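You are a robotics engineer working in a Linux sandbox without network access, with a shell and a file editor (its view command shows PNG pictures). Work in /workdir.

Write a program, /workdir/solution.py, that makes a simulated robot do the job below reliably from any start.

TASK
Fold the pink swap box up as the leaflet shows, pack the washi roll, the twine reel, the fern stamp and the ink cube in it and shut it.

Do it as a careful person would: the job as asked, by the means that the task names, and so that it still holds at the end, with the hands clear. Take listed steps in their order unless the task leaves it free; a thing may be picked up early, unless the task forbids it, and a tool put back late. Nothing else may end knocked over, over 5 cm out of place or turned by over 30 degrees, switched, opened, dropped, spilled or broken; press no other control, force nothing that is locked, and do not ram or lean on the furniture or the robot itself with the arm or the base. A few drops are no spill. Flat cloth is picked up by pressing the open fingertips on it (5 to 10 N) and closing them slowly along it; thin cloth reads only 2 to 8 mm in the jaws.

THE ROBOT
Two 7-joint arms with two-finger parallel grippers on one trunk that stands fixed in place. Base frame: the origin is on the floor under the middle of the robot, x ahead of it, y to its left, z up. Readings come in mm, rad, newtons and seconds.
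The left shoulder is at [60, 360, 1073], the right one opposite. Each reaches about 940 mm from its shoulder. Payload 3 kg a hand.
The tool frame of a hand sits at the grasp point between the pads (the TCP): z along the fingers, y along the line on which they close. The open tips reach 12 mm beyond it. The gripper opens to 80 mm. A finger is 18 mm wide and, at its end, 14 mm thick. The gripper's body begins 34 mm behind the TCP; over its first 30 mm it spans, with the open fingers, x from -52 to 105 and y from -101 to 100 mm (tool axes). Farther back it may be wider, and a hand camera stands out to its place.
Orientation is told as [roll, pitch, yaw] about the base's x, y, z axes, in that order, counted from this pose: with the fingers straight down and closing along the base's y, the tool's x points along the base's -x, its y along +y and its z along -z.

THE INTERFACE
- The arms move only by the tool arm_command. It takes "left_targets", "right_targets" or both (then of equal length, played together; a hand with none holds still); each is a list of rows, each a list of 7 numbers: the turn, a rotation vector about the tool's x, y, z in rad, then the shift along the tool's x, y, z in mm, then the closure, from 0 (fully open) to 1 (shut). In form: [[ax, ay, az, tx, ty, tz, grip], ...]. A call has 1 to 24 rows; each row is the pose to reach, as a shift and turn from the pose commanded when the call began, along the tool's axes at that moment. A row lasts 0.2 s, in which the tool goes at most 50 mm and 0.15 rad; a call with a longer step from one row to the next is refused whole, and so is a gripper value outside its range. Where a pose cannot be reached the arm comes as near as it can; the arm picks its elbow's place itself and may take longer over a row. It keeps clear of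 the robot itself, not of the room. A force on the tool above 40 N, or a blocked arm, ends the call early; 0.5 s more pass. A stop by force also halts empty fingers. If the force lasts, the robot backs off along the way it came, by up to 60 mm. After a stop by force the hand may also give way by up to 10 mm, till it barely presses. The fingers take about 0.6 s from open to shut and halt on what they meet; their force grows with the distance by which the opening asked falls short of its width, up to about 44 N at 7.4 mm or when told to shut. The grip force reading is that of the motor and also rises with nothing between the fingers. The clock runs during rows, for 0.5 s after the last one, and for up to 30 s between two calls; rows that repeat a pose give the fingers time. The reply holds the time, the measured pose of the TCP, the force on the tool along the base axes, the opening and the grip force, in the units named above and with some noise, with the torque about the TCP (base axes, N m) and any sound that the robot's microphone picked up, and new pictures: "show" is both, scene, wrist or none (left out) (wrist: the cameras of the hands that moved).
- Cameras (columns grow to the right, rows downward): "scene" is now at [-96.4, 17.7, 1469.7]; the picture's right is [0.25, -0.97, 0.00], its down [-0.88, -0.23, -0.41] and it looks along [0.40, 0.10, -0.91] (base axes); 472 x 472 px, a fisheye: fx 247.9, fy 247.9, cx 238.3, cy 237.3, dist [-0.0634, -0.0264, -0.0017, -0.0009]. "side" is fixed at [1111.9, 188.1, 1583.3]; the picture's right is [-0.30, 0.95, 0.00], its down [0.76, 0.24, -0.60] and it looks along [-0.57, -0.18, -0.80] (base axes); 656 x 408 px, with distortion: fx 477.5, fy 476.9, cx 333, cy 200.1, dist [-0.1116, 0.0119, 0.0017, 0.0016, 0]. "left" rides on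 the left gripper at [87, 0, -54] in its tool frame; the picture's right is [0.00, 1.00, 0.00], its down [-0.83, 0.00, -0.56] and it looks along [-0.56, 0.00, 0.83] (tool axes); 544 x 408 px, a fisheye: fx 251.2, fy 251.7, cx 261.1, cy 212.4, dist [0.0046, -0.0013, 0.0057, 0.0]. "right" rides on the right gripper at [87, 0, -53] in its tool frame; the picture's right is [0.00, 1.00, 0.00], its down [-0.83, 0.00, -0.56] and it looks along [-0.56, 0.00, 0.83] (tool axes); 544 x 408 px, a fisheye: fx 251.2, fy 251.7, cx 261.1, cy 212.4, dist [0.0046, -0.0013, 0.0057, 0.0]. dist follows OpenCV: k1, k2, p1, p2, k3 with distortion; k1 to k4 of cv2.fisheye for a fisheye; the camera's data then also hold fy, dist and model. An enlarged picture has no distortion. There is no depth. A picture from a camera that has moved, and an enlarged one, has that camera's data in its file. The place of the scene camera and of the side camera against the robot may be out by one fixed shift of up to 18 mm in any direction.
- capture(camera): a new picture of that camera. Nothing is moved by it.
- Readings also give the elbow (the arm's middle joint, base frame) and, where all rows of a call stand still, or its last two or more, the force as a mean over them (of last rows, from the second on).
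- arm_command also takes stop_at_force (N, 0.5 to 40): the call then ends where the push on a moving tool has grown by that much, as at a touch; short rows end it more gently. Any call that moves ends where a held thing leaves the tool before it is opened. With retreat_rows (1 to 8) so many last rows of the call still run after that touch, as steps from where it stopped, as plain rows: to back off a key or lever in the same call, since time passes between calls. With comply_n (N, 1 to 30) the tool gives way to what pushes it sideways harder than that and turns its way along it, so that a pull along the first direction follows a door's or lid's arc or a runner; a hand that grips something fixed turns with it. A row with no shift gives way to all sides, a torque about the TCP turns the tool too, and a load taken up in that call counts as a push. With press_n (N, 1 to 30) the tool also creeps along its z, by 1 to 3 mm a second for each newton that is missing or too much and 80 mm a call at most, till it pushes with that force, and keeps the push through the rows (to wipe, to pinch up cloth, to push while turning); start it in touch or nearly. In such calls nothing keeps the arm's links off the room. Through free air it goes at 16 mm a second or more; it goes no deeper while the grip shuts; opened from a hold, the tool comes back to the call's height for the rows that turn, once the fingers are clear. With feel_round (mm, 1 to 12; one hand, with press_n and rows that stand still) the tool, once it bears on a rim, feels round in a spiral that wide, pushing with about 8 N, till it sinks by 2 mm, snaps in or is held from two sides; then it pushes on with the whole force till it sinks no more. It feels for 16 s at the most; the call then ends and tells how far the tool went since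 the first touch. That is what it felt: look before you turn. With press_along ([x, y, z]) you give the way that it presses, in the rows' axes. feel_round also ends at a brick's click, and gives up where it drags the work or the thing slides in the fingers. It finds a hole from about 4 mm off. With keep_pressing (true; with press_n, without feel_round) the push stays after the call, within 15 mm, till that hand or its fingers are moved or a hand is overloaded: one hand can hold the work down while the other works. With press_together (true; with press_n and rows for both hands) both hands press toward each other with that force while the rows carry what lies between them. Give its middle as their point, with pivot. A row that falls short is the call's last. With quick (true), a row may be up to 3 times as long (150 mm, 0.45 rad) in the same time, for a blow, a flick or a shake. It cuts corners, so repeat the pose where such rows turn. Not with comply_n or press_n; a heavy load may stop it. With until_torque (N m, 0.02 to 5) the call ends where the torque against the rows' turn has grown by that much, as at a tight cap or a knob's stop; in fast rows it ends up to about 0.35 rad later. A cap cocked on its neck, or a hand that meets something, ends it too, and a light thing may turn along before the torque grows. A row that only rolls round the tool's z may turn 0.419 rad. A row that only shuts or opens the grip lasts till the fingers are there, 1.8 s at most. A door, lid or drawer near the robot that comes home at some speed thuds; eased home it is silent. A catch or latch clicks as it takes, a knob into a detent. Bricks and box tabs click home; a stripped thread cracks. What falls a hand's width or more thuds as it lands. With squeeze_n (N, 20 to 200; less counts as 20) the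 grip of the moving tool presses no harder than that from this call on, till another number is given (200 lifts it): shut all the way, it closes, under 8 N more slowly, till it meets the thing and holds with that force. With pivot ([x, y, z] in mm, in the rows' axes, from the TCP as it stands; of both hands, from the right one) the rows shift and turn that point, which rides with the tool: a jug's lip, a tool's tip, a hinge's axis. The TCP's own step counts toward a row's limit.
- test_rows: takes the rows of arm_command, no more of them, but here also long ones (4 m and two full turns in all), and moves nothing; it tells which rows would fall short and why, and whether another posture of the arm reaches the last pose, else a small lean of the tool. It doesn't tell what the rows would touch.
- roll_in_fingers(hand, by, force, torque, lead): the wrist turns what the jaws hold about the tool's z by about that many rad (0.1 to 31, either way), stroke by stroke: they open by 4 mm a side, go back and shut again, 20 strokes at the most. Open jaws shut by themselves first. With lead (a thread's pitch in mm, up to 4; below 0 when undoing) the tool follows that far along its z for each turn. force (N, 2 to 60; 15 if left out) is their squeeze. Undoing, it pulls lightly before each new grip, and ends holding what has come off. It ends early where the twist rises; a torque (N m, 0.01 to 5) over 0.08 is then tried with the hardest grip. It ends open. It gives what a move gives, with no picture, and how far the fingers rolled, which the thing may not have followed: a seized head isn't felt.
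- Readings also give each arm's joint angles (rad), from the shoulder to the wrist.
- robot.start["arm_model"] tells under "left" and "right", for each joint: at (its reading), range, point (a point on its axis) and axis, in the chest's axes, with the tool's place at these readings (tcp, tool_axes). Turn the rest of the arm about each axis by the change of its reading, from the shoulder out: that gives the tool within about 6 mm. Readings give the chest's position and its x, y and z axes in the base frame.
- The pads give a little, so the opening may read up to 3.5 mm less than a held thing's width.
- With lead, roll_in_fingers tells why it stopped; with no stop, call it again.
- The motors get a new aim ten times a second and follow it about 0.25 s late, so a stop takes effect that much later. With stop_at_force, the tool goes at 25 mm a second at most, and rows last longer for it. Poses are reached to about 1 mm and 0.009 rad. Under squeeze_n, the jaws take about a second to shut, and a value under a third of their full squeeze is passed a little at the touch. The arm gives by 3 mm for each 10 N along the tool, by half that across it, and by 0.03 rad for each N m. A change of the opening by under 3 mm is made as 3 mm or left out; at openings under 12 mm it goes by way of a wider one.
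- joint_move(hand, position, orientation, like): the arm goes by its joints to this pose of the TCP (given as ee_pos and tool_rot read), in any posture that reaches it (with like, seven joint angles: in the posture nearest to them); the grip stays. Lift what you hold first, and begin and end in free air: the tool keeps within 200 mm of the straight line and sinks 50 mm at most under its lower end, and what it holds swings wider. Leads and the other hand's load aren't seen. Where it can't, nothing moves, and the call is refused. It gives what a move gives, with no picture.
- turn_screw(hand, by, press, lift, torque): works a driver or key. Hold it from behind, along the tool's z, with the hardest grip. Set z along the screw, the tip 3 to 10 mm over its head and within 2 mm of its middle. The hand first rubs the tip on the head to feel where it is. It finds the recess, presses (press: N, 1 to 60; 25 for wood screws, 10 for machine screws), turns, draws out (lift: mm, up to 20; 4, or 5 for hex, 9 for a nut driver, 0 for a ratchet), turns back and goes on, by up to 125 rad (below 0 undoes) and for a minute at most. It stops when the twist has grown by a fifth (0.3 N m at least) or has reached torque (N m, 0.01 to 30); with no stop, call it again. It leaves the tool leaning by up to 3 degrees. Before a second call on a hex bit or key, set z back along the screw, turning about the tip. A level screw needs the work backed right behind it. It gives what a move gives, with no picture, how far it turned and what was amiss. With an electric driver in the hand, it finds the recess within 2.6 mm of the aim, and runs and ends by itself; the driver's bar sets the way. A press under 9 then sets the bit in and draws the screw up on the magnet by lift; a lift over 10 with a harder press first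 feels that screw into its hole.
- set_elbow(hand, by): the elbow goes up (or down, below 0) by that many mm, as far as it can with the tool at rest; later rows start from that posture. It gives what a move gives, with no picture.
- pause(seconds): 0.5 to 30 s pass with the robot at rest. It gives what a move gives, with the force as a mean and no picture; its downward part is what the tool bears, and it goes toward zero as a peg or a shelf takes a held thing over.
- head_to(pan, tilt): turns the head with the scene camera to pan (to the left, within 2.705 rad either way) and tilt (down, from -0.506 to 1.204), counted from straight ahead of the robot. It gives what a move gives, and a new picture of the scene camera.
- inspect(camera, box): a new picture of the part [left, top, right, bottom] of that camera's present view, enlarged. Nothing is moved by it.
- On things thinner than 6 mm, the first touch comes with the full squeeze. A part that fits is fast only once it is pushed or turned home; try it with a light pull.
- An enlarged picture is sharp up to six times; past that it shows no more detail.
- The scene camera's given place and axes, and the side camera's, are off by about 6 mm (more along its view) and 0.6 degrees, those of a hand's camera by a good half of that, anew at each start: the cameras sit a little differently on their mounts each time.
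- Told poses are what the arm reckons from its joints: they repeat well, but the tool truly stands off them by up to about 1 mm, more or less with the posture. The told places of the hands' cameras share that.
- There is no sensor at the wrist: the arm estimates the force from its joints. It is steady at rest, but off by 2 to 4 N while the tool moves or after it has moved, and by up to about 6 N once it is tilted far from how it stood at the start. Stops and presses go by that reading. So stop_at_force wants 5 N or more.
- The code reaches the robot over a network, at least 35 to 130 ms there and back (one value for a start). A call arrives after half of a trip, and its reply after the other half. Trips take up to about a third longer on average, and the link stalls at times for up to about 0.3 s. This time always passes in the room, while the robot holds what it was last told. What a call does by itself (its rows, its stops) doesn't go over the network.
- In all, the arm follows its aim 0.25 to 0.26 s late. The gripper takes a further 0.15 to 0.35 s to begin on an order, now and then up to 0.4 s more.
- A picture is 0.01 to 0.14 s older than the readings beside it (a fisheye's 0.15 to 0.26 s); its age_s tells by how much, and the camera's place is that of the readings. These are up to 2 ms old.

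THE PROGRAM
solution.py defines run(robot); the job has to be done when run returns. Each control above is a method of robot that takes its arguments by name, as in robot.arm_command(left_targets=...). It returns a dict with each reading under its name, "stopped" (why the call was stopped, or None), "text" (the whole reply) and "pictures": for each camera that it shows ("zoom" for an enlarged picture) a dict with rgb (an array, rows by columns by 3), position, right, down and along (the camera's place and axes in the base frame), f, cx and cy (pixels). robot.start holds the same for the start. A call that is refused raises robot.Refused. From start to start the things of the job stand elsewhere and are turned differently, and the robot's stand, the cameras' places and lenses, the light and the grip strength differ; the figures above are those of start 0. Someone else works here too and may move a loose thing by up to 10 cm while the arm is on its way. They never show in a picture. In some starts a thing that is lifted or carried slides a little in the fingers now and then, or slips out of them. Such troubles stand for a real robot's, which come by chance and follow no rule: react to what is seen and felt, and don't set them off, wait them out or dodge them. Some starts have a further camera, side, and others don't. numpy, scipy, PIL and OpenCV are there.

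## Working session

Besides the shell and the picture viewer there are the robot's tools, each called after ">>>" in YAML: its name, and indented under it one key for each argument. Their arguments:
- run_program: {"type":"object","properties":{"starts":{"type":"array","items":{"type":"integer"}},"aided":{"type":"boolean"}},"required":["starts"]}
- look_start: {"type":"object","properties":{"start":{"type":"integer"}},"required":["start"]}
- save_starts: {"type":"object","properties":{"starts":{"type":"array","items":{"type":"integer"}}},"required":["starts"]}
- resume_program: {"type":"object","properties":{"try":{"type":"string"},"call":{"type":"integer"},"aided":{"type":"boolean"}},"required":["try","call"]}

Start 0 reads:
t: 0.0
left_ee_pos: [649.0, 189.7, 1011.6]
left_tool_rot: [0.0, 0.0, 0.0]
left_contact_force: [0.0, 0.0, 0.0]
left_wrist_torque: [0.0, 0.0, 0.0]
left_width: 79.9
left_grasp_force: 0.1
left_joint angles: [0.209, 0.251, 0.077, 1.897, -0.023, 0.995, 0.297]
left_elbow: [213.0, 321.0, 1359.0]
right_ee_pos: [459.1, -291.2, 1040.4]
right_tool_rot: [-0.002, 0.002, 0.002]
right_contact_force: [0.0, 0.0, 0.0]
right_wrist_torque: [0.0, 0.0, 0.0]
right_width: 79.9
right_grasp_force: 0.1
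right_joint angles: [0.089, -0.398, 0.079, 2.567, 0.035, 0.972, 0.14]
right_elbow: [13.1, -358.0, 1396.0]
chest position: [-0.2, -0.0, 1073.1]
chest axes: [[1.0, -0.0002, 0.0], [0.0002, 1.0, 0.0], [0.0, 0.0, 1.0]]
head pan, tilt: [0.257, 1.145]
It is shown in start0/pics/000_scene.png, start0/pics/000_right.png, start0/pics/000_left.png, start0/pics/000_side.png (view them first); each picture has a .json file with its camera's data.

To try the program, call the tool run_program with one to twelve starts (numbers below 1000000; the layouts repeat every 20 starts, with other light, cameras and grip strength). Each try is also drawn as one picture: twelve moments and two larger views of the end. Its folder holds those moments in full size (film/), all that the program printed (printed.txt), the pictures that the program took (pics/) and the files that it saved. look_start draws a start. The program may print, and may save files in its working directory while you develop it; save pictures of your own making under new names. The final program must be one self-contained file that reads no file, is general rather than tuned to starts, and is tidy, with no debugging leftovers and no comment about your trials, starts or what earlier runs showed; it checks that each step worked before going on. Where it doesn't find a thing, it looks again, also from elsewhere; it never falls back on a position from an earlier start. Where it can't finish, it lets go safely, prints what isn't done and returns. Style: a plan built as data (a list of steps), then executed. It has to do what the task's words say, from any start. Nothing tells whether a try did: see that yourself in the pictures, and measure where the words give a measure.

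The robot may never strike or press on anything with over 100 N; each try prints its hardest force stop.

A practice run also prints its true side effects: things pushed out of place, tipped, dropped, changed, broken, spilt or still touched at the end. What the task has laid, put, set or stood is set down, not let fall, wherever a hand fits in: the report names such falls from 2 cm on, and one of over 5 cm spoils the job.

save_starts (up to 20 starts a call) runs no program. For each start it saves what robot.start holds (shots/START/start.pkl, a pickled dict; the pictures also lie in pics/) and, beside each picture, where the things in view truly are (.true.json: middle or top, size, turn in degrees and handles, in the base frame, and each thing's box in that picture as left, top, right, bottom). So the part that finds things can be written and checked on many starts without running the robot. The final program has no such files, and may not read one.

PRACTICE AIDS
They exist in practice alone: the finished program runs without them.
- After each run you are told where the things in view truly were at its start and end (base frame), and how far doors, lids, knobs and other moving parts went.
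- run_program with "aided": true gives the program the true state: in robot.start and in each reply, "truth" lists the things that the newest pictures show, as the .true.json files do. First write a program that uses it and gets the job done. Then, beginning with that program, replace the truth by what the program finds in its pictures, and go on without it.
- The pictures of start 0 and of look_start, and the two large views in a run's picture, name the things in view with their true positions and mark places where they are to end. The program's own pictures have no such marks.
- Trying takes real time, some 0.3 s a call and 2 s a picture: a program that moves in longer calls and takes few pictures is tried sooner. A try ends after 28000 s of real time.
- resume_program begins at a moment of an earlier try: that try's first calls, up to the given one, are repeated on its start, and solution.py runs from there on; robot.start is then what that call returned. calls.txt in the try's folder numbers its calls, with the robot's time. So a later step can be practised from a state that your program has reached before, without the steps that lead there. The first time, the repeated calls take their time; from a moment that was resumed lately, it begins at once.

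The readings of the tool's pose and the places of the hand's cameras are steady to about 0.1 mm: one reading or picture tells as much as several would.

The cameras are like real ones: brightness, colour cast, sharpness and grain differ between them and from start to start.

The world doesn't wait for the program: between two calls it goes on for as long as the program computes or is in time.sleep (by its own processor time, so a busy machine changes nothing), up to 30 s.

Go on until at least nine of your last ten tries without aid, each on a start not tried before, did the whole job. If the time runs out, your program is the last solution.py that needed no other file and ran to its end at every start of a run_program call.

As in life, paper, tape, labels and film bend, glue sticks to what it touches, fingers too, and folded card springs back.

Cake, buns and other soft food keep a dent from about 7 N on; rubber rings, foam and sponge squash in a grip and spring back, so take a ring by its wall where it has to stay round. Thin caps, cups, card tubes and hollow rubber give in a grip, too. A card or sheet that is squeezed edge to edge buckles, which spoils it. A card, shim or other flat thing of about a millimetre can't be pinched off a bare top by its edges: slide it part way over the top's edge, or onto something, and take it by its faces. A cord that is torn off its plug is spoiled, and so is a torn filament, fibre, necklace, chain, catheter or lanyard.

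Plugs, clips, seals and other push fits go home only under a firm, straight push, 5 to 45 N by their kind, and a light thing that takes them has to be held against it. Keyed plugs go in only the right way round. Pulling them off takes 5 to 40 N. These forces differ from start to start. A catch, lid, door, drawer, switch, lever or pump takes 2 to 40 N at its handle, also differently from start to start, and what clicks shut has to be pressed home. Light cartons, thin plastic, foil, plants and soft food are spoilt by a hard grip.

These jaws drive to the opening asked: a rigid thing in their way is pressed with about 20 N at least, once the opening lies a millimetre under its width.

```bash
cd /workdir; ls -laR . | head -50; cat start0/pics/*.json; nproc; free -g; python3 -V; pip list 2>/dev/null
```

```text
.:
total 16
drwxr-xr-x  4 agent agent 4096 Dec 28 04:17 .
drwxr-xr-x 22 root  root  4096 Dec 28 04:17 ..
drwxr-xr-x  2 agent agent 4096 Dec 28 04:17 pics
drwxr-xr-x  3 agent agent 4096 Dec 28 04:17 start0

./pics:
total 8
drwxr-xr-x 2 agent agent 4096 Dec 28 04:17 .
drwxr-xr-x 4 agent agent 4096 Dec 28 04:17 ..

./start0:
total 12
drwxr-xr-x 3 agent agent 4096 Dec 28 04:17 .
drwxr-xr-x 4 agent agent 4096 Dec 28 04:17 ..
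drwxr-xr-x 2 agent agent 4096 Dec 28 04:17 pics

./start0/pics:
total 1456
drwxr-xr-x 2 agent agent   4096 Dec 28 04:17 .
drwxr-xr-x 3 agent agent   4096 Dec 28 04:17 ..
-rw-r--r-- 1 agent agent    267 Jan  1  1970 000_left.json
-rw-r--r-- 1 agent agent 352211 Jan  1  1970 000_left.png
-rw-r--r-- 1 agent agent    268 Jan  1  1970 000_right.json
-rw-r--r-- 1 agent agent 316758 Jan  1  1970 000_right.png
-rw-r--r-- 1 agent agent    271 Jan  1  1970 000_scene.json
-rw-r--r-- 1 agent agent 345621 Jan  1  1970 000_scene.png
-rw-r--r-- 1 agent agent    274 Jan  1  1970 000_side.json
-rw-r--r-- 1 agent agent 444386 Jan  1  1970 000_side.png
{"position": [562.2, 190.1, 1063.6], "right": [0.0024, 1.0, -0.0008], "down": [0.8268, -0.0014, 0.5626], "along": [0.5626, -0.002, -0.8268], "f": 251.2, "cx": 261.1, "cy": 212.4, "fy": 251.7, "dist": [0.0046, -0.0013, 0.0057, 0.0], "model": "fisheye", "age_s": 0.228}{"position": [371.9, -291.3, 1094.6], "right": [0.0004, 1.0, -0.0026], "down": [0.8275, 0.0012, 0.5614], "along": [0.5614, -0.0024, -0.8275], "f": 251.2, "cx": 261.1, "cy": 212.4, "fy": 251.7, "dist": [0.0046, -0.0013, 0.0057, 0.0], "model": "fisheye", "age_s": 0.172}{"position": [-96.4, 17.7, 1469.7], "right": [0.2532, -0.9674, 0.0], "down": [-0.8808, -0.2306, -0.4135], "along": [0.4, 0.1047, -0.9105], "f": 247.9, "cx": 238.3, "cy": 237.3, "fy": 247.9, "dist": [-0.0634, -0.0264, -0.0017, -0.0009], "model": "fisheye", "age_s": 0.229}{"position": [1111.9, 188.1, 1583.3], "right": [-0.3015, 0.9535, 0.0], "down": [0.7637, 0.2415, -0.5987], "along": [-0.5708, -0.1805, -0.801], "f": 477.5, "cx": 333.0, "cy": 200.1, "fy": 476.9, "dist": [-0.1116, 0.0119, 0.0017, 0.0016, 0], "model": "radial", "age_s": 0.073}2
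               total        used        free      shared  buff/cache   available
Mem:               3           0           3           0           0           3
Swap:              0           0           0
Python 3.13.15
```

View /workdir/start0/pics/000_scene.png

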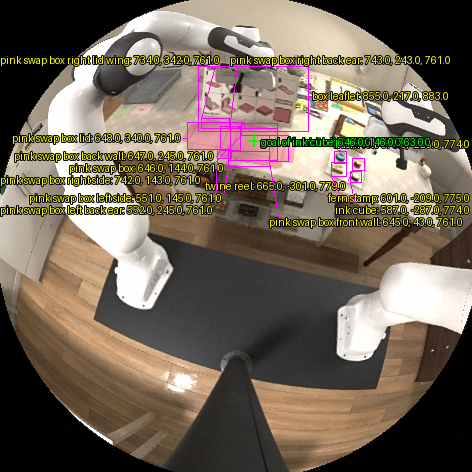

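View /workdir/start0/pics/000_right.png

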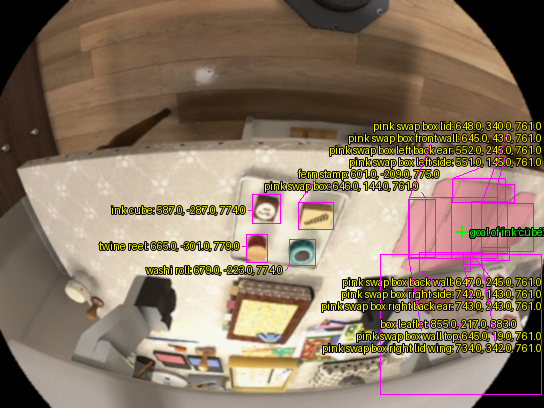

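View /workdir/start0/pics/000_left.png

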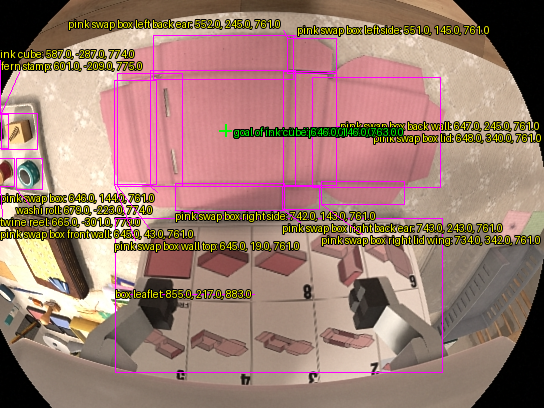

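View /workdir/start0/pics/000_side.png

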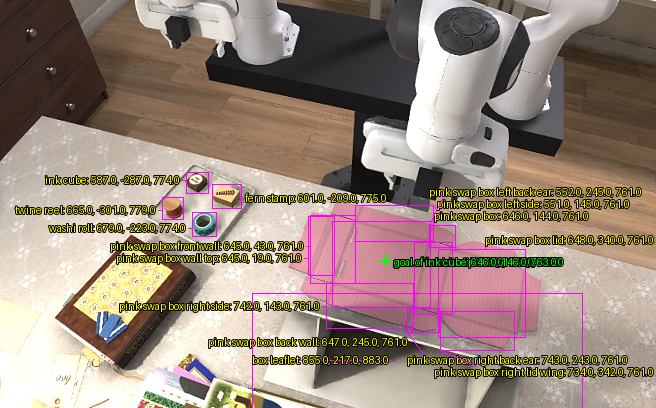

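>>> save_starts:
  starts: [0,1,2,3,4,5,6,7,8,9,10,11,12,13,14,15,16,17,18,19]

```text
shots/0: start.pkl, pics/000_scene.true.json, pics/000_right.true.json, pics/000_left.true.json, pics/000_side.true.json
shots/1: start.pkl, pics/000_scene.true.json, pics/000_right.true.json, pics/000_left.true.json, pics/000_side.true.json
shots/2: start.pkl, pics/000_scene.true.json, pics/000_right.true.json, pics/000_left.true.json, pics/000_side.true.json
shots/3: start.pkl, pics/000_scene.true.json, pics/000_right.true.json, pics/000_left.true.json, pics/000_side.true.json
shots/4: start.pkl, pics/000_scene.true.json, pics/000_right.true.json, pics/000_left.true.json, pics/000_side.true.json
shots/5: start.pkl, pics/000_scene.true.json, pics/000_right.true.json, pics/000_left.true.json, pics/000_side.true.json
shots/6: start.pkl, pics/000_scene.true.json, pics/000_right.true.json, pics/000_left.true.json, pics/000_side.true.json
shots/7: start.pkl, pics/000_scene.true.json, pics/000_right.true.json, pics/000_left.true.json, pics/000_side.true.json
shots/8: start.pkl, pics/000_scene.true.json, pics/000_right.true.json, pics/000_left.true.json, pics/000_side.true.json
shots/9: start.pkl, pics/000_scene.true.json, pics/000_right.true.json, pics/000_left.true.json, pics/000_side.true.json
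shots/10: start.pkl, pics/000_scene.true.json, pics/000_right.true.json, pics/000_left.true.json, pics/000_side.true.json
shots/11: start.pkl, pics/000_scene.true.json, pics/000_right.true.json, pics/000_left.true.json, pics/000_side.true.json
shots/12: start.pkl, pics/000_scene.true.json, pics/000_right.true.json, pics/000_left.true.json, pics/000_side.true.json
shots/13: start.pkl, pics/000_scene.true.json, pics/000_right.true.json, pics/000_left.true.json, pics/000_side.true.json
shots/14: start.pkl, pics/000_scene.true.json, pics/000_right.true.json, pics/000_left.true.json, pics/000_side.true.json
shots/15: start.pkl, pics/000_scene.true.json, pics/000_right.true.json, pics/000_left.true.json, pics/000_side.true.json
shots/16: start.pkl, pics/000_scene.true.json, pics/000_right.true.json, pics/000_left.true.json, pics/000_side.true.json
shots/17: start.pkl, pics/000_scene.true.json, pics/000_right.true.json, pics/000_left.true.json, pics/000_side.true.json
shots/18: start.pkl, pics/000_scene.true.json, pics/000_right.true.json, pics/000_left.true.json, pics/000_side.true.json
shots/19: start.pkl, pics/000_scene.true.json, pics/000_right.true.json, pics/000_left.true.json, pics/000_side.true.json
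```

```bash
cd /workdir; ls shots/0 shots/0/pics; cat shots/0/pics/000_left.true.json; echo; python3 -c "
import pickle
s=pickle.load(open('shots/0/start.pkl','rb'))
for k,v in s.items():
    if k=='pictures':
        for c,p in v.items(): print(c,{a:(b.shape if a=='rgb' else b) for a,b in p.items()})
    else: print(k,v)
"; python3 -c "
import cv2,scipy,numpy,PIL;print(cv2.__version__,scipy.__version__,numpy.__version__)
import matplotlib"
```

```text
shots/0:
pics
start.pkl

shots/0/pics:
000_left.json
000_left.png
000_left.true.json
000_right.json
000_right.png
000_right.true.json
000_scene.json
000_scene.png
000_scene.true.json
000_side.json
000_side.png
000_side.true.json
{"time_s": 0.0, "things": [{"name": "pink swap box", "centre": [646.0, 144.0, 761.0], "size": [148.0, 158.0, 3.0], "yaw": -1.0, "tilt": 0, "foot_top_z": [760.0, 763.0], "box": [150, 70, 295, 186]}, {"name": "washi roll", "centre": [679.0, -223.0, 774.0], "size": [45.0, 45.0, 20.0], "yaw": -100.0, "tilt": 0, "foot_top_z": [764.0, 784.0], "box": [16, 158, 42, 189]}, {"name": "pink swap box inside", "top": [646.0, 146.0, 763.0], "size": [121.0, 121.0], "yaw": -1.0}, {"name": "twine reel", "centre": [665.0, -301.0, 779.0], "size": [36.0, 36.0, 30.0], "yaw": -100.0, "tilt": 0, "foot_top_z": [764.0, 794.0], "box": [-9, 158, 14, 186]}, {"name": "fern stamp", "centre": [601.0, -209.0, 775.0], "size": [48.0, 34.0, 22.0], "yaw": -96.0, "tilt": 0, "foot_top_z": [764.0, 786.0], "box": [1, 113, 37, 149]}, {"name": "ink cube", "centre": [587.0, -287.0, 774.0], "size": [34.0, 34.0, 21.0], "yaw": -105.0, "tilt": 0, "foot_top_z": [764.0, 785.0], "box": [-20, 114, 8, 148]}, {"name": "pink swap box back wall", "centre": [647.0, 245.0, 761.0], "moves": "turns", "axis": [1.0, -0.01, 0.0], "pivot": [647.0, 223.0, 761.0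], "now": -0.0, "shut_open": [90.0, 0.0], "box": [283, 71, 336, 185]}, {"name": "box leaflet", "centre": [855.0, 217.0, 883.0], "size": [420.0, 140.0, 246.0], "yaw": -89.0, "tilt": 0, "foot_top_z": [760.0, 1006.0], "box": [115, 218, 442, 372]}, {"name": "pink swap box right side", "centre": [742.0, 143.0, 761.0], "moves": "turns", "axis": [-0.01, -1.0, 0.0], "pivot": [720.0, 143.0, 761.0], "now": 0.0, "shut_open": [90.0, 0.0], "box": [175, 183, 284, 210]}, {"name": "pink swap box left side", "centre": [551.0, 145.0, 761.0], "moves": "turns", "axis": [0.01, 1.0, 0.0], "pivot": [572.0, 145.0, 761.0], "now": 0.0, "shut_open": [90.0, 0.0], "box": [153, 35, 293, 79]}, {"name": "pink swap box right back ear", "centre": [743.0, 243.0, 761.0], "handles": [[739.0, 261.0, 761.0]], "moves": "turns", "axis": [1.0, -0.01, 0.0], "pivot": [743.0, 219.0, 761.0], "now": 0.0, "shut_open": [90.0, 0.0], "box": [282, 186, 319, 209]}, {"name": "pink swap box left back ear", "centre": [552.0, 245.0, 761.0], "handles": [[561.0, 263.0, 761.0]], "moves": "turns", "axis": [1.0, -0.01, 0.0], "pivot": [551.0, 221.0, 761.0], "now": 0.0, "shut_open": [90.0, 0.0], "box": [287, 38, 336, 73]}, {"name": "pink swap box front wall", "centre": [645.0, 43.0, 761.0], "moves": "turns", "axis": [-1.0, 0.01, 0.0], "pivot": [646.0, 65.0, 761.0], "now": -0.0, "shut_open": [90.0, 0.0], "box": [117, 73, 182, 186]}, {"name": "pink swap box lid", "centre": [648.0, 340.0, 761.0], "moves": "turns", "axis": [1.0, -0.01, 0.0], "pivot": [648.0, 266.0, 761.0], "now": 0.0, "shut_open": [90.0, 0.0], "box": [312, 77, 440, 187]}, {"name": "pink swap box wall top", "centre": [645.0, 19.0, 761.0], "moves": "turns", "axis": [-1.0, 0.01, 0.0], "pivot": [645.0, 22.0, 761.0], "now": 0.0, "shut_open": [90.0, 0.0], "box": [114, 80, 156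, 184]}, {"name": "pink swap box right lid wing", "centre": [734.0, 342.0, 761.0], "handles": [[745.0, 352.0, 761.0]], "moves": "turns", "axis": [-0.01, -1.0, 0.0], "pivot": [718.0, 340.0, 761.0], "now": 0.0, "shut_open": [90.0, 0.0], "box": [321, 181, 404, 204]}]}
stopped None
text t: 0.0
left_ee_pos: [649.0, 189.7, 1011.6]
left_tool_rot: [0.0, 0.0, 0.0]
left_contact_force: [0.0, 0.0, 0.0]
left_wrist_torque: [0.0, 0.0, 0.0]
left_width: 79.9
left_grasp_force: 0.1
left_joint angles: [0.209, 0.251, 0.077, 1.897, -0.023, 0.995, 0.297]
left_elbow: [213.0, 321.0, 1359.0]
right_ee_pos: [459.1, -291.2, 1040.4]
right_tool_rot: [-0.002, 0.002, 0.002]
right_contact_force: [0.0, 0.0, 0.0]
right_wrist_torque: [0.0, 0.0, 0.0]
right_width: 79.9
right_grasp_force: 0.1
right_joint angles: [0.089, -0.398, 0.079, 2.567, 0.035, 0.972, 0.14]
right_elbow: [13.1, -358.0, 1396.0]
chest position: [-0.2, -0.0, 1073.1]
chest axes: [[1.0, -0.0002, 0.0], [0.0002, 1.0, 0.0], [0.0, 0.0, 1.0]]
head pan, tilt: [0.257, 1.145]
t 0.0
left_ee_pos [649.0, 189.7, 1011.6]
left_tool_rot [0.0, 0.0, 0.0]
left_contact_force [0.0, 0.0, 0.0]
left_wrist_torque [0.0, 0.0, 0.0]
left_width 79.9
left_grasp_force 0.1
left_joint angles [0.209, 0.251, 0.077, 1.897, -0.023, 0.995, 0.297]
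left_elbow [213.0, 321.0, 1359.0]
right_ee_pos [459.1, -291.2, 1040.4]
right_tool_rot [-0.002, 0.002, 0.002]
right_contact_force [0.0, 0.0, 0.0]
right_wrist_torque [0.0, 0.0, 0.0]
right_width 79.9
right_grasp_force 0.1
right_joint angles [0.089, -0.398, 0.079, 2.567, 0.035, 0.972, 0.14]
right_elbow [13.1, -358.0, 1396.0]
chest position [-0.2, -0.0, 1073.1]
chest axes [[1.0, -0.0002, 0.0], [0.0002, 1.0, 0.0], [0.0, 0.0, 1.0]]
head pan, tilt [0.257, 1.145]
scene {'position': array([ -96.4,   17.7, 1469.7]), 'right': array([ 0.2532, -0.9674,  0.    ]), 'down': array([-0.8808, -0.2306, -0.4135]), 'along': array([ 0.4   ,  0.1047, -0.9105]), 'f': 247.9, 'cx': 238.3, 'cy': 237.3, 'fy': 247.9, 'dist': array([-0.0634, -0.0264, -0.0017, -0.0009]), 'model': 'fisheye', 'age_s': 0.229, 'rgb': (472, 472, 3)}
right {'position': array([ 371.9, -291.3, 1094.6]), 'right': array([ 4.0e-04,  1.0e+00, -2.6e-03]), 'down': array([0.8275, 0.0012, 0.5614]), 'along': array([ 0.5614, -0.0024, -0.8275]), 'f': 251.2, 'cx': 261.1, 'cy': 212.4, 'fy': 251.7, 'dist': array([ 0.0046, -0.0013,  0.0057,  0.    ]), 'model': 'fisheye', 'age_s': 0.172, 'rgb': (408, 544, 3)}
left {'position': array([ 562.2,  190.1, 1063.6]), 'right': array([ 2.4e-03,  1.0e+00, -8.0e-04]), 'down': array([ 0.8268, -0.0014,  0.5626]), 'along': array([ 0.5626, -0.002 , -0.8268]), 'f': 251.2, 'cx': 261.1, 'cy': 212.4, 'fy': 251.7, 'dist': array([ 0.0046, -0.0013,  0.0057,  0.    ]), 'model': 'fisheye', 'age_s': 0.228, 'rgb': (408, 544, 3)}
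side {'position': array([1111.9,  188.1, 1583.3]), 'right': array([-0.3015,  0.9535,  0.    ]), 'down': array([ 0.7637,  0.2415, -0.5987]), 'along': array([-0.5708, -0.1805, -0.801 ]), 'f': 477.5, 'cx': 333.0, 'cy': 200.1, 'fy': 476.9, 'dist': array([-0.1116,  0.0119,  0.0017,  0.0016,  0.    ]), 'model': 'radial', 'age_s': 0.073, 'rgb': (408, 656, 3)}
arm_model {'left': {'at': [0.20961, 0.25098, 0.07662, 1.89717, -0.02269, 0.99431, 0.29653], 'range': [[-2.86234, 2.86234], [-1.72788, 1.72788], [-2.86234, 2.86234], [0.10472, 3.03687], [-2.86234, 2.86234], [-0.57596, 3.12414], [-3.64774, 2.07694]], 'point': [[60.0, 360.0, 0.0], [60.0, 360.0, 0.0], [136.8, 343.7, 306.1], [213.4, 320.9, 285.7], [564.8, 215.6, 145.5], [564.8, 215.6, 145.5], [649.0, 189.9, 38.5]], 'axis': [[0.0, 0.0, -1.0], [0.2081, 0.9781, 0.0], [-0.2429, 0.0517, -0.9687], [0.2801, 0.9598, -0.019], [-0.8019, 0.2448, 0.5451], [0.292, 0.9564, -0.0001], [-0.0001, 0.0001, 1.0]], 'slides': [False, False, False, False, False, False, False], 'tcp': [649.0, 189.8, -61.5], 'tool_axes': [[-1.0, -0.0002, -0.0001], [-0.0002, 1.0, -0.0001], [0.0001, -0.0001, -1.0]]}, 'right': {'at': [0.08936, -0.39794, 0.07941, 2.56738, 0.0356, 0.97302, 0.1405], 'range': [[-2.86234, 2.86234], [-1.72788, 1.72788], [-2.86234, 2.86234], [0.10472, 3.03687], [-2.86234, 2.86234], [-0.57596, 3.12414], [-3.64774, 2.07694]], 'point': [[60.0, -360.0, 0.0], [60.0, -360.0, 0.0], [-62.0, -370.9, 291.3], [13.0, -357.6, 323.2], [372.5, -303.3, 174.6], [372.5, -303.3, 174.6], [459.4, -291.0, 67.5]], 'axis': [[0.0, 0.0, 1.0], [-0.0892, 0.996, 0.0], [-0.3859, -0.0345, 0.9219], [-0.1617, 0.9864, -0.0307], [0.8174, 0.1164, -0.5642], [-0.1419, 0.9899, -0.0013], [-0.0015, -0.0015, -1.0]], 'slides': [False, False, False, False, False, False, False], 'tcp': [459.3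, -291.2, -32.5], 'tool_axes': [[-1.0, -0.0019, 0.0015], [-0.0019, 1.0, -0.0015], [-0.0015, -0.0015, -1.0]]}}
4.12.0 1.16.1 2.3.5Traceback (most recent call last):
  File "<string>", line 3, in <module>
    import matplotlib
ModuleNotFoundError: No module named 'matplotlib'
```

View /workdir/shots/0/pics/000_left.png

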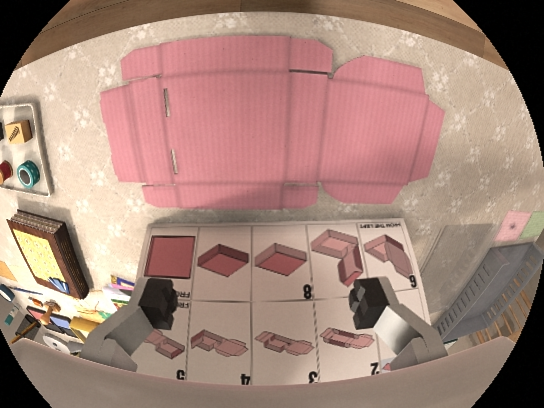

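```bash
cd /workdir; python3 -c "
import json,glob
for s in range(20):
    T={}
    for f in glob.glob(f'shots/{s}/pics/*.true.json'):
        for t in json.load(open(f))['things']: T[t['name']]=t
    print('---',s,[f.split('_')[-1] for f in glob.glob(f'shots/{s}/pics/*.png')])
    for n,t in T.items():
        if s<2 or 'moves' not in t and 'inside' not in n:
            print('  ',n,{k:v for k,v in t.items() if k not in('box','name','tilt','moves')})
"
```

```text
--- 0 ['scene.png', 'left.png', 'right.png', 'side.png']
   pink swap box {'centre': [646.0, 144.0, 761.0], 'size': [148.0, 158.0, 3.0], 'yaw': -1.0, 'foot_top_z': [760.0, 763.0]}
   washi roll {'centre': [679.0, -223.0, 774.0], 'size': [45.0, 45.0, 20.0], 'yaw': -100.0, 'foot_top_z': [764.0, 784.0]}
   pink swap box inside {'top': [646.0, 146.0, 763.0], 'size': [121.0, 121.0], 'yaw': -1.0}
   twine reel {'centre': [665.0, -301.0, 779.0], 'size': [36.0, 36.0, 30.0], 'yaw': -100.0, 'foot_top_z': [764.0, 794.0]}
   fern stamp {'centre': [601.0, -209.0, 775.0], 'size': [48.0, 34.0, 22.0], 'yaw': -96.0, 'foot_top_z': [764.0, 786.0]}
   ink cube {'centre': [587.0, -287.0, 774.0], 'size': [34.0, 34.0, 21.0], 'yaw': -105.0, 'foot_top_z': [764.0, 785.0]}
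   pink swap box back wall {'centre': [647.0, 245.0, 761.0], 'axis': [1.0, -0.01, 0.0], 'pivot': [647.0, 223.0, 761.0], 'now': -0.0, 'shut_open': [90.0, 0.0]}
   box leaflet {'centre': [855.0, 217.0, 883.0], 'size': [420.0, 140.0, 246.0], 'yaw': -89.0, 'foot_top_z': [760.0, 1006.0]}
   pink swap box right side {'centre': [742.0, 143.0, 761.0], 'axis': [-0.01, -1.0, 0.0], 'pivot': [720.0, 143.0, 761.0], 'now': 0.0, 'shut_open': [90.0, 0.0]}
   pink swap box left side {'centre': [551.0, 145.0, 761.0], 'axis': [0.01, 1.0, 0.0], 'pivot': [572.0, 145.0, 761.0], 'now': 0.0, 'shut_open': [90.0, 0.0]}
   pink swap box right back ear {'centre': [743.0, 243.0, 761.0], 'handles': [[739.0, 261.0, 761.0]], 'axis': [1.0, -0.01, 0.0], 'pivot': [743.0, 219.0, 761.0], 'now': 0.0, 'shut_open': [90.0, 0.0]}
   pink swap box left back ear {'centre': [552.0, 245.0, 761.0], 'handles': [[561.0, 263.0, 761.0]], 'axis': [1.0, -0.01, 0.0], 'pivot': [551.0, 221.0, 761.0], 'now': 0.0, 'shut_open': [90.0, 0.0]}
   pink swap box front wall {'centre': [645.0, 43.0, 761.0], 'axis': [-1.0, 0.01, 0.0], 'pivot': [646.0, 65.0, 761.0], 'now': -0.0, 'shut_open': [90.0, 0.0]}
   pink swap box lid {'centre': [648.0, 340.0, 761.0], 'axis': [1.0, -0.01, 0.0], 'pivot': [648.0, 266.0, 761.0], 'now': 0.0, 'shut_open': [90.0, 0.0]}
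   pink swap box wall top {'centre': [645.0, 19.0, 761.0], 'axis': [-1.0, 0.01, 0.0], 'pivot': [645.0, 22.0, 761.0], 'now': 0.0, 'shut_open': [90.0, 0.0]}
   pink swap box right lid wing {'centre': [734.0, 342.0, 761.0], 'handles': [[745.0, 352.0, 761.0]], 'axis': [-0.01, -1.0, 0.0], 'pivot': [718.0, 340.0, 761.0], 'now': 0.0, 'shut_open': [90.0, 0.0]}
--- 1 ['scene.png', 'left.png', 'right.png', 'side.png']
   pink swap box {'centre': [557.0, 241.0, 761.0], 'size': [148.0, 158.0, 3.0], 'yaw': 14.0, 'foot_top_z': [760.0, 763.0]}
   washi roll {'centre': [585.0, -164.0, 774.0], 'size': [45.0, 45.0, 20.0], 'yaw': -177.0, 'foot_top_z': [764.0, 784.0]}
   pink swap box inside {'top': [557.0, 243.0, 763.0], 'size': [121.0, 121.0], 'yaw': 14.0}
   twine reel {'centre': [505.0, -168.0, 779.0], 'size': [36.0, 36.0, 30.0], 'yaw': -177.0, 'foot_top_z': [764.0, 794.0]}
   fern stamp {'centre': [581.0, -84.0, 775.0], 'size': [48.0, 34.0, 22.0], 'yaw': -173.0, 'foot_top_z': [764.0, 786.0]}
   ink cube {'centre': [501.0, -88.0, 774.0], 'size': [34.0, 34.0, 21.0], 'yaw': 178.0, 'foot_top_z': [764.0, 785.0]}
   journal cover {'centre': [782.0, -185.0, 799.0], 'handles': [[762.0, -256.0, 799.0]], 'axis': [-0.98, 0.21, 0.0], 'pivot': [792.0, -113.0, 799.0], 'now': -0.0, 'shut_open': [0.0, 192.0]}
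   brown junk journal {'centre': [788.0, -192.0, 779.0], 'size': [175.0, 230.0, 38.0], 'yaw': -102.0, 'foot_top_z': [760.0, 798.0]}
   pink swap box left side {'centre': [464.0, 218.0, 761.0], 'axis': [-0.24, 0.97, 0.0], 'pivot': [485.0, 223.0, 761.0], 'now': 0.0, 'shut_open': [90.0, 0.0]}
   pink swap box back wall {'centre': [533.0, 339.0, 761.0], 'axis': [0.97, 0.24, 0.0], 'pivot': [538.0, 318.0, 761.0], 'now': -0.0, 'shut_open': [90.0, 0.0]}
   box leaflet {'centre': [765.0, 300.0, 883.0], 'size': [420.0, 140.0, 246.0], 'yaw': -90.0, 'foot_top_z': [760.0, 1006.0]}
   pink swap box front wall {'centre': [581.0, 143.0, 761.0], 'axis': [-0.97, -0.24, 0.0], 'pivot': [576.0, 164.0, 761.0], 'now': -0.0, 'shut_open': [90.0, 0.0]}
   pink swap box right side {'centre': [650.0, 264.0, 761.0], 'axis': [0.24, -0.97, 0.0], 'pivot': [629.0, 259.0, 761.0], 'now': 0.0, 'shut_open': [90.0, 0.0]}
   cream goods tray {'centre': [543.0, -126.0, 766.0], 'size': [170.0, 170.0, 12.0], 'yaw': -177.0, 'foot_top_z': [760.0, 772.0]}
   pink swap box left back ear {'centre': [440.0, 315.0, 761.0], 'handles': [[444.0, 335.0, 761.0]], 'axis': [0.97, 0.24, 0.0], 'pivot': [445.0, 291.0, 761.0], 'now': 0.0, 'shut_open': [90.0, 0.0]}
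   pink swap box wall top {'centre': [588.0, 119.0, 761.0], 'axis': [-0.97, -0.24, 0.0], 'pivot': [587.0, 123.0, 761.0], 'now': 0.0, 'shut_open': [90.0, 0.0]}
--- 2 ['scene.png', 'left.png', 'right.png', 'side.png']
   pink swap box {'centre': [637.0, 154.0, 761.0], 'size': [148.0, 158.0, 3.0], 'yaw': -6.0, 'foot_top_z': [760.0, 763.0]}
   washi roll {'centre': [589.0, -65.0, 774.0], 'size': [45.0, 45.0, 20.0], 'yaw': -3.0, 'foot_top_z': [764.0, 784.0]}
   twine reel {'centre': [669.0, -69.0, 779.0], 'size': [36.0, 36.0, 30.0], 'yaw': -3.0, 'foot_top_z': [764.0, 794.0]}
   fern stamp {'centre': [585.0, -145.0, 775.0], 'size': [48.0, 34.0, 22.0], 'yaw': 1.0, 'foot_top_z': [764.0, 786.0]}
   ink cube {'centre': [665.0, -149.0, 774.0], 'size': [34.0, 34.0, 21.0], 'yaw': -8.0, 'foot_top_z': [764.0, 785.0]}
   cream goods tray {'centre': [627.0, -107.0, 766.0], 'size': [170.0, 170.0, 12.0], 'yaw': -3.0, 'foot_top_z': [760.0, 772.0]}
--- 3 ['scene.png', 'left.png', 'right.png', 'side.png']
   pink swap box {'centre': [725.0, 219.0, 761.0], 'size': [148.0, 158.0, 3.0], 'yaw': -1.0, 'foot_top_z': [760.0, 763.0]}
   washi roll {'centre': [655.0, -88.0, 774.0], 'size': [45.0, 45.0, 20.0], 'yaw': 4.0, 'foot_top_z': [764.0, 784.0]}
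   twine reel {'centre': [735.0, -82.0, 779.0], 'size': [36.0, 36.0, 30.0], 'yaw': 4.0, 'foot_top_z': [764.0, 794.0]}
   fern stamp {'centre': [661.0, -168.0, 775.0], 'size': [48.0, 34.0, 22.0], 'yaw': 8.0, 'foot_top_z': [764.0, 786.0]}
   ink cube {'centre': [741.0, -162.0, 774.0], 'size': [34.0, 34.0, 21.0], 'yaw': -1.0, 'foot_top_z': [764.0, 785.0]}
   cream goods tray {'centre': [698.0, -125.0, 766.0], 'size': [170.0, 170.0, 12.0], 'yaw': 4.0, 'foot_top_z': [760.0, 772.0]}
   box leaflet {'centre': [915.0, 300.0, 883.0], 'size': [420.0, 140.0, 246.0], 'yaw': -90.0, 'foot_top_z': [760.0, 1006.0]}
--- 4 ['scene.png', 'left.png', 'right.png', 'side.png']
   pink swap box {'centre': [580.0, 232.0, 761.0], 'size': [148.0, 158.0, 3.0], 'yaw': 25.0, 'foot_top_z': [760.0, 763.0]}
   washi roll {'centre': [595.0, -53.0, 774.0], 'size': [45.0, 45.0, 20.0], 'yaw': -81.0, 'foot_top_z': [764.0, 784.0]}
   twine reel {'centre': [608.0, -132.0, 779.0], 'size': [36.0, 36.0, 30.0], 'yaw': -81.0, 'foot_top_z': [764.0, 794.0]}
   fern stamp {'centre': [516.0, -66.0, 775.0], 'size': [48.0, 34.0, 22.0], 'yaw': -77.0, 'foot_top_z': [764.0, 786.0]}
   ink cube {'centre': [529.0, -145.0, 774.0], 'size': [34.0, 34.0, 21.0], 'yaw': -86.0, 'foot_top_z': [764.0, 785.0]}
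   cream goods tray {'centre': [562.0, -99.0, 766.0], 'size': [170.0, 170.0, 12.0], 'yaw': -81.0, 'foot_top_z': [760.0, 772.0]}
   box leaflet {'centre': [815.0, 300.0, 883.0], 'size': [420.0, 140.0, 246.0], 'yaw': -90.0, 'foot_top_z': [760.0, 1006.0]}
--- 5 ['scene.png', 'left.png', 'right.png', 'side.png']
   pink swap box {'centre': [502.0, 80.0, 761.0], 'size': [148.0, 158.0, 3.0], 'yaw': -1.0, 'foot_top_z': [760.0, 763.0]}
   washi roll {'centre': [419.0, -237.0, 774.0], 'size': [45.0, 45.0, 20.0], 'yaw': 30.0, 'foot_top_z': [764.0, 784.0]}
   twine reel {'centre': [488.0, -197.0, 779.0], 'size': [36.0, 36.0, 30.0], 'yaw': 30.0, 'foot_top_z': [764.0, 794.0]}
   fern stamp {'centre': [459.0, -307.0, 775.0], 'size': [48.0, 34.0, 22.0], 'yaw': 34.0, 'foot_top_z': [764.0, 786.0]}
   ink cube {'centre': [528.0, -267.0, 774.0], 'size': [34.0, 34.0, 21.0], 'yaw': 25.0, 'foot_top_z': [764.0, 785.0]}
   cream goods tray {'centre': [474.0, -252.0, 766.0], 'size': [170.0, 170.0, 12.0], 'yaw': 30.0, 'foot_top_z': [760.0, 772.0]}
--- 6 ['scene.png', 'left.png', 'right.png', 'side.png']
   pink swap box {'centre': [524.0, 226.0, 761.0], 'size': [148.0, 158.0, 3.0], 'yaw': -1.0, 'foot_top_z': [760.0, 763.0]}
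   washi roll {'centre': [458.0, -81.0, 774.0], 'size': [45.0, 45.0, 20.0], 'yaw': -20.0, 'foot_top_z': [764.0, 784.0]}
   twine reel {'centre': [533.0, -108.0, 779.0], 'size': [36.0, 36.0, 30.0], 'yaw': -20.0, 'foot_top_z': [764.0, 794.0]}
   fern stamp {'centre': [431.0, -156.0, 775.0], 'size': [48.0, 34.0, 22.0], 'yaw': -16.0, 'foot_top_z': [764.0, 786.0]}
   ink cube {'centre': [506.0, -183.0, 774.0], 'size': [34.0, 34.0, 21.0], 'yaw': -25.0, 'foot_top_z': [764.0, 785.0]}
   box leaflet {'centre': [715.0, 350.0, 883.0], 'size': [420.0, 140.0, 246.0], 'yaw': -90.0, 'foot_top_z': [760.0, 1006.0]}
   brown junk journal {'centre': [738.0, -142.0, 779.0], 'size': [175.0, 230.0, 38.0], 'yaw': -102.0, 'foot_top_z': [760.0, 798.0]}
   cream goods tray {'centre': [482.0, -132.0, 766.0], 'size': [170.0, 170.0, 12.0], 'yaw': -20.0, 'foot_top_z': [760.0, 772.0]}
--- 7 ['scene.png', 'left.png', 'right.png', 'side.png']
   pink swap box {'centre': [541.0, 128.0, 761.0], 'size': [148.0, 158.0, 3.0], 'yaw': 6.0, 'foot_top_z': [760.0, 763.0]}
   washi roll {'centre': [585.0, -123.0, 774.0], 'size': [45.0, 45.0, 20.0], 'yaw': -105.0, 'foot_top_z': [764.0, 784.0]}
   twine reel {'centre': [564.0, -200.0, 779.0], 'size': [36.0, 36.0, 30.0], 'yaw': -105.0, 'foot_top_z': [764.0, 794.0]}
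   fern stamp {'centre': [508.0, -102.0, 775.0], 'size': [48.0, 34.0, 22.0], 'yaw': -101.0, 'foot_top_z': [764.0, 786.0]}
   ink cube {'centre': [487.0, -179.0, 774.0], 'size': [34.0, 34.0, 21.0], 'yaw': -110.0, 'foot_top_z': [764.0, 785.0]}
   box leaflet {'centre': [757.0, 256.0, 883.0], 'size': [420.0, 140.0, 246.0], 'yaw': -91.0, 'foot_top_z': [760.0, 1006.0]}
--- 8 ['scene.png', 'left.png', 'right.png', 'side.png']
   pink swap box {'centre': [650.0, 86.0, 761.0], 'size': [148.0, 158.0, 3.0], 'yaw': -2.0, 'foot_top_z': [760.0, 763.0]}
   washi roll {'centre': [677.0, -186.0, 774.0], 'size': [45.0, 45.0, 20.0], 'yaw': -105.0, 'foot_top_z': [764.0, 784.0]}
   twine reel {'centre': [657.0, -263.0, 779.0], 'size': [36.0, 36.0, 30.0], 'yaw': -105.0, 'foot_top_z': [764.0, 794.0]}
   fern stamp {'centre': [600.0, -166.0, 775.0], 'size': [48.0, 34.0, 22.0], 'yaw': -101.0, 'foot_top_z': [764.0, 786.0]}
   ink cube {'centre': [580.0, -243.0, 774.0], 'size': [34.0, 34.0, 21.0], 'yaw': -110.0, 'foot_top_z': [764.0, 785.0]}
   box leaflet {'centre': [865.0, 250.0, 883.0], 'size': [420.0, 140.0, 246.0], 'yaw': -90.0, 'foot_top_z': [760.0, 1006.0]}
   cream goods tray {'centre': [629.0, -214.0, 766.0], 'size': [170.0, 170.0, 12.0], 'yaw': -105.0, 'foot_top_z': [760.0, 772.0]}
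--- 9 ['scene.png', 'left.png', 'right.png', 'side.png']
   pink swap box {'centre': [530.0, 87.0, 761.0], 'size': [148.0, 158.0, 3.0], 'yaw': 18.0, 'foot_top_z': [760.0, 763.0]}
   washi roll {'centre': [533.0, -227.0, 774.0], 'size': [45.0, 45.0, 20.0], 'yaw': -176.0, 'foot_top_z': [764.0, 784.0]}
   twine reel {'centre': [454.0, -233.0, 779.0], 'size': [36.0, 36.0, 30.0], 'yaw': -176.0, 'foot_top_z': [764.0, 794.0]}
   fern stamp {'centre': [527.0, -147.0, 775.0], 'size': [48.0, 34.0, 22.0], 'yaw': -172.0, 'foot_top_z': [764.0, 786.0]}
   ink cube {'centre': [447.0, -153.0, 774.0], 'size': [34.0, 34.0, 21.0], 'yaw': 179.0, 'foot_top_z': [764.0, 785.0]}
   box leaflet {'centre': [765.0, 250.0, 883.0], 'size': [420.0, 140.0, 246.0], 'yaw': -90.0, 'foot_top_z': [760.0, 1006.0]}
   cream goods tray {'centre': [490.0, -190.0, 766.0], 'size': [170.0, 170.0, 12.0], 'yaw': -176.0, 'foot_top_z': [760.0, 772.0]}
--- 10 ['scene.png', 'left.png', 'right.png', 'side.png']
   pink swap box {'centre': [712.0, 87.0, 761.0], 'size': [148.0, 158.0, 3.0], 'yaw': 12.0, 'foot_top_z': [760.0, 763.0]}
   washi roll {'centre': [663.0, -209.0, 774.0], 'size': [45.0, 45.0, 20.0], 'yaw': -5.0, 'foot_top_z': [764.0, 784.0]}
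   twine reel {'centre': [742.0, -216.0, 779.0], 'size': [36.0, 36.0, 30.0], 'yaw': -5.0, 'foot_top_z': [764.0, 794.0]}
   fern stamp {'centre': [656.0, -289.0, 775.0], 'size': [48.0, 34.0, 22.0], 'yaw': -1.0, 'foot_top_z': [764.0, 786.0]}
   ink cube {'centre': [736.0, -295.0, 774.0], 'size': [34.0, 34.0, 21.0], 'yaw': -10.0, 'foot_top_z': [764.0, 785.0]}
   cream goods tray {'centre': [699.0, -252.0, 766.0], 'size': [170.0, 170.0, 12.0], 'yaw': -5.0, 'foot_top_z': [760.0, 772.0]}
--- 11 ['scene.png', 'left.png', 'right.png', 'side.png']
   pink swap box {'centre': [555.0, 222.0, 761.0], 'size': [148.0, 158.0, 3.0], 'yaw': -7.0, 'foot_top_z': [760.0, 763.0]}
   washi roll {'centre': [569.0, -139.0, 774.0], 'size': [45.0, 45.0, 20.0], 'yaw': -112.0, 'foot_top_z': [764.0, 784.0]}
   twine reel {'centre': [538.0, -213.0, 779.0], 'size': [36.0, 36.0, 30.0], 'yaw': -112.0, 'foot_top_z': [764.0, 794.0]}
   fern stamp {'centre': [495.0, -108.0, 775.0], 'size': [48.0, 34.0, 22.0], 'yaw': -108.0, 'foot_top_z': [764.0, 786.0]}
   ink cube {'centre': [464.0, -182.0, 774.0], 'size': [34.0, 34.0, 21.0], 'yaw': -117.0, 'foot_top_z': [764.0, 785.0]}
   box leaflet {'centre': [755.0, 238.0, 883.0], 'size': [420.0, 140.0, 246.0], 'yaw': -90.0, 'foot_top_z': [760.0, 1006.0]}
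   cream goods tray {'centre': [517.0, -161.0, 766.0], 'size': [170.0, 170.0, 12.0], 'yaw': -112.0, 'foot_top_z': [760.0, 772.0]}
--- 12 ['scene.png', 'left.png', 'right.png', 'side.png']
   pink swap box {'centre': [612.0, 49.0, 761.0], 'size': [148.0, 158.0, 3.0], 'yaw': -1.0, 'foot_top_z': [760.0, 763.0]}
   washi roll {'centre': [563.0, -224.0, 774.0], 'size': [45.0, 45.0, 20.0], 'yaw': -5.0, 'foot_top_z': [764.0, 784.0]}
   twine reel {'centre': [643.0, -230.0, 779.0], 'size': [36.0, 36.0, 30.0], 'yaw': -5.0, 'foot_top_z': [764.0, 794.0]}
   fern stamp {'centre': [557.0, -303.0, 775.0], 'size': [48.0, 34.0, 22.0], 'yaw': -1.0, 'foot_top_z': [764.0, 786.0]}
   ink cube {'centre': [637.0, -310.0, 774.0], 'size': [34.0, 34.0, 21.0], 'yaw': -10.0, 'foot_top_z': [764.0, 785.0]}
   box leaflet {'centre': [805.0, 209.0, 883.0], 'size': [420.0, 140.0, 246.0], 'yaw': -89.0, 'foot_top_z': [760.0, 1006.0]}
   cream goods tray {'centre': [600.0, -267.0, 766.0], 'size': [170.0, 170.0, 12.0], 'yaw': -5.0, 'foot_top_z': [760.0, 772.0]}
--- 13 ['scene.png', 'left.png', 'right.png', 'side.png']
   pink swap box {'centre': [495.0, 162.0, 761.0], 'size': [148.0, 158.0, 3.0], 'yaw': 5.0, 'foot_top_z': [760.0, 763.0]}
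   washi roll {'centre': [521.0, -100.0, 774.0], 'size': [45.0, 45.0, 20.0], 'yaw': -93.0, 'foot_top_z': [764.0, 784.0]}
   twine reel {'centre': [517.0, -180.0, 779.0], 'size': [36.0, 36.0, 30.0], 'yaw': -93.0, 'foot_top_z': [764.0, 794.0]}
   fern stamp {'centre': [441.0, -96.0, 775.0], 'size': [48.0, 34.0, 22.0], 'yaw': -89.0, 'foot_top_z': [764.0, 786.0]}
   ink cube {'centre': [437.0, -176.0, 774.0], 'size': [34.0, 34.0, 21.0], 'yaw': -98.0, 'foot_top_z': [764.0, 785.0]}
   cream goods tray {'centre': [479.0, -138.0, 766.0], 'size': [170.0, 170.0, 12.0], 'yaw': -93.0, 'foot_top_z': [760.0, 772.0]}
   box leaflet {'centre': [715.0, 250.0, 883.0], 'size': [420.0, 140.0, 246.0], 'yaw': -90.0, 'foot_top_z': [760.0, 1006.0]}
--- 14 ['scene.png', 'left.png', 'right.png', 'side.png']
   pink swap box {'centre': [599.0, 263.0, 761.0], 'size': [148.0, 158.0, 3.0], 'yaw': -5.0, 'foot_top_z': [760.0, 763.0]}
   washi roll {'centre': [631.0, -8.0, 774.0], 'size': [45.0, 45.0, 20.0], 'yaw': -92.0, 'foot_top_z': [764.0, 784.0]}
   twine reel {'centre': [628.0, -88.0, 779.0], 'size': [36.0, 36.0, 30.0], 'yaw': -92.0, 'foot_top_z': [764.0, 794.0]}
   fern stamp {'centre': [551.0, -5.0, 775.0], 'size': [48.0, 34.0, 22.0], 'yaw': -88.0, 'foot_top_z': [764.0, 786.0]}
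   ink cube {'centre': [548.0, -85.0, 774.0], 'size': [34.0, 34.0, 21.0], 'yaw': -97.0, 'foot_top_z': [764.0, 785.0]}
   cream goods tray {'centre': [589.0, -46.0, 766.0], 'size': [170.0, 170.0, 12.0], 'yaw': -92.0, 'foot_top_z': [760.0, 772.0]}
--- 15 ['scene.png', 'left.png', 'right.png', 'side.png']
   pink swap box {'centre': [629.0, 235.0, 761.0], 'size': [148.0, 158.0, 3.0], 'yaw': 2.0, 'foot_top_z': [760.0, 763.0]}
   washi roll {'centre': [680.0, -1.0, 774.0], 'size': [45.0, 45.0, 20.0], 'yaw': -92.0, 'foot_top_z': [764.0, 784.0]}
   twine reel {'centre': [677.0, -81.0, 779.0], 'size': [36.0, 36.0, 30.0], 'yaw': -92.0, 'foot_top_z': [764.0, 794.0]}
   fern stamp {'centre': [600.0, 2.0, 775.0], 'size': [48.0, 34.0, 22.0], 'yaw': -88.0, 'foot_top_z': [764.0, 786.0]}
   ink cube {'centre': [597.0, -78.0, 774.0], 'size': [34.0, 34.0, 21.0], 'yaw': -97.0, 'foot_top_z': [764.0, 785.0]}
   cream goods tray {'centre': [638.0, -40.0, 766.0], 'size': [170.0, 170.0, 12.0], 'yaw': -92.0, 'foot_top_z': [760.0, 772.0]}
   brown junk journal {'centre': [888.0, -142.0, 779.0], 'size': [175.0, 230.0, 38.0], 'yaw': -102.0, 'foot_top_z': [760.0, 798.0]}
--- 16 ['scene.png', 'left.png', 'right.png', 'side.png']
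   pink swap box {'centre': [589.0, 172.0, 761.0], 'size': [148.0, 158.0, 3.0], 'yaw': 13.0, 'foot_top_z': [760.0, 763.0]}
   washi roll {'centre': [621.0, -97.0, 774.0], 'size': [45.0, 45.0, 20.0], 'yaw': -87.0, 'foot_top_z': [764.0, 784.0]}
   twine reel {'centre': [625.0, -177.0, 779.0], 'size': [36.0, 36.0, 30.0], 'yaw': -87.0, 'foot_top_z': [764.0, 794.0]}
   fern stamp {'centre': [541.0, -100.0, 775.0], 'size': [48.0, 34.0, 22.0], 'yaw': -83.0, 'foot_top_z': [764.0, 786.0]}
   ink cube {'centre': [545.0, -180.0, 774.0], 'size': [34.0, 34.0, 21.0], 'yaw': -92.0, 'foot_top_z': [764.0, 785.0]}
   box leaflet {'centre': [805.0, 252.0, 883.0], 'size': [420.0, 140.0, 246.0], 'yaw': -89.0, 'foot_top_z': [760.0, 1006.0]}
   cream goods tray {'centre': [583.0, -138.0, 766.0], 'size': [170.0, 170.0, 12.0], 'yaw': -87.0, 'foot_top_z': [760.0, 772.0]}
--- 17 ['scene.png', 'left.png', 'right.png', 'side.png']
   pink swap box {'centre': [586.0, 40.0, 761.0], 'size': [148.0, 158.0, 3.0], 'yaw': 13.0, 'foot_top_z': [760.0, 763.0]}
   washi roll {'centre': [596.0, -244.0, 774.0], 'size': [45.0, 45.0, 20.0], 'yaw': -96.0, 'foot_top_z': [764.0, 784.0]}
   twine reel {'centre': [587.0, -323.0, 779.0], 'size': [36.0, 36.0, 30.0], 'yaw': -96.0, 'foot_top_z': [764.0, 794.0]}
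   fern stamp {'centre': [517.0, -235.0, 775.0], 'size': [48.0, 34.0, 22.0], 'yaw': -92.0, 'foot_top_z': [764.0, 786.0]}
   ink cube {'centre': [508.0, -314.0, 774.0], 'size': [34.0, 34.0, 21.0], 'yaw': -101.0, 'foot_top_z': [764.0, 785.0]}
   cream goods tray {'centre': [552.0, -279.0, 766.0], 'size': [170.0, 170.0, 12.0], 'yaw': -96.0, 'foot_top_z': [760.0, 772.0]}
   box leaflet {'centre': [815.0, 150.0, 883.0], 'size': [420.0, 140.0, 246.0], 'yaw': -90.0, 'foot_top_z': [760.0, 1006.0]}
--- 18 ['scene.png', 'left.png', 'right.png', 'side.png']
   pink swap box {'centre': [632.0, 141.0, 761.0], 'size': [148.0, 158.0, 3.0], 'yaw': 10.0, 'foot_top_z': [760.0, 763.0]}
   washi roll {'centre': [665.0, -103.0, 774.0], 'size': [45.0, 45.0, 20.0], 'yaw': -90.0, 'foot_top_z': [764.0, 784.0]}
   twine reel {'centre': [665.0, -183.0, 779.0], 'size': [36.0, 36.0, 30.0], 'yaw': -90.0, 'foot_top_z': [764.0, 794.0]}
   fern stamp {'centre': [585.0, -103.0, 775.0], 'size': [48.0, 34.0, 22.0], 'yaw': -86.0, 'foot_top_z': [764.0, 786.0]}
   ink cube {'centre': [585.0, -183.0, 774.0], 'size': [34.0, 34.0, 21.0], 'yaw': -95.0, 'foot_top_z': [764.0, 785.0]}
   box leaflet {'centre': [865.0, 250.0, 883.0], 'size': [420.0, 140.0, 246.0], 'yaw': -90.0, 'foot_top_z': [760.0, 1006.0]}
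   cream goods tray {'centre': [625.0, -143.0, 766.0], 'size': [170.0, 170.0, 12.0], 'yaw': -90.0, 'foot_top_z': [760.0, 772.0]}
--- 19 ['scene.png', 'left.png', 'right.png', 'side.png']
   pink swap box {'centre': [630.0, 188.0, 761.0], 'size': [148.0, 158.0, 3.0], 'yaw': 8.0, 'foot_top_z': [760.0, 763.0]}
   washi roll {'centre': [675.0, -100.0, 774.0], 'size': [45.0, 45.0, 20.0], 'yaw': -90.0, 'foot_top_z': [764.0, 784.0]}
   twine reel {'centre': [675.0, -180.0, 779.0], 'size': [36.0, 36.0, 30.0], 'yaw': -90.0, 'foot_top_z': [764.0, 794.0]}
   fern stamp {'centre': [595.0, -100.0, 775.0], 'size': [48.0, 34.0, 22.0], 'yaw': -86.0, 'foot_top_z': [764.0, 786.0]}
   ink cube {'centre': [595.0, -180.0, 774.0], 'size': [34.0, 34.0, 21.0], 'yaw': -95.0, 'foot_top_z': [764.0, 785.0]}
   cream goods tray {'centre': [635.0, -140.0, 766.0], 'size': [170.0, 170.0, 12.0], 'yaw': -90.0, 'foot_top_z': [760.0, 772.0]}
```

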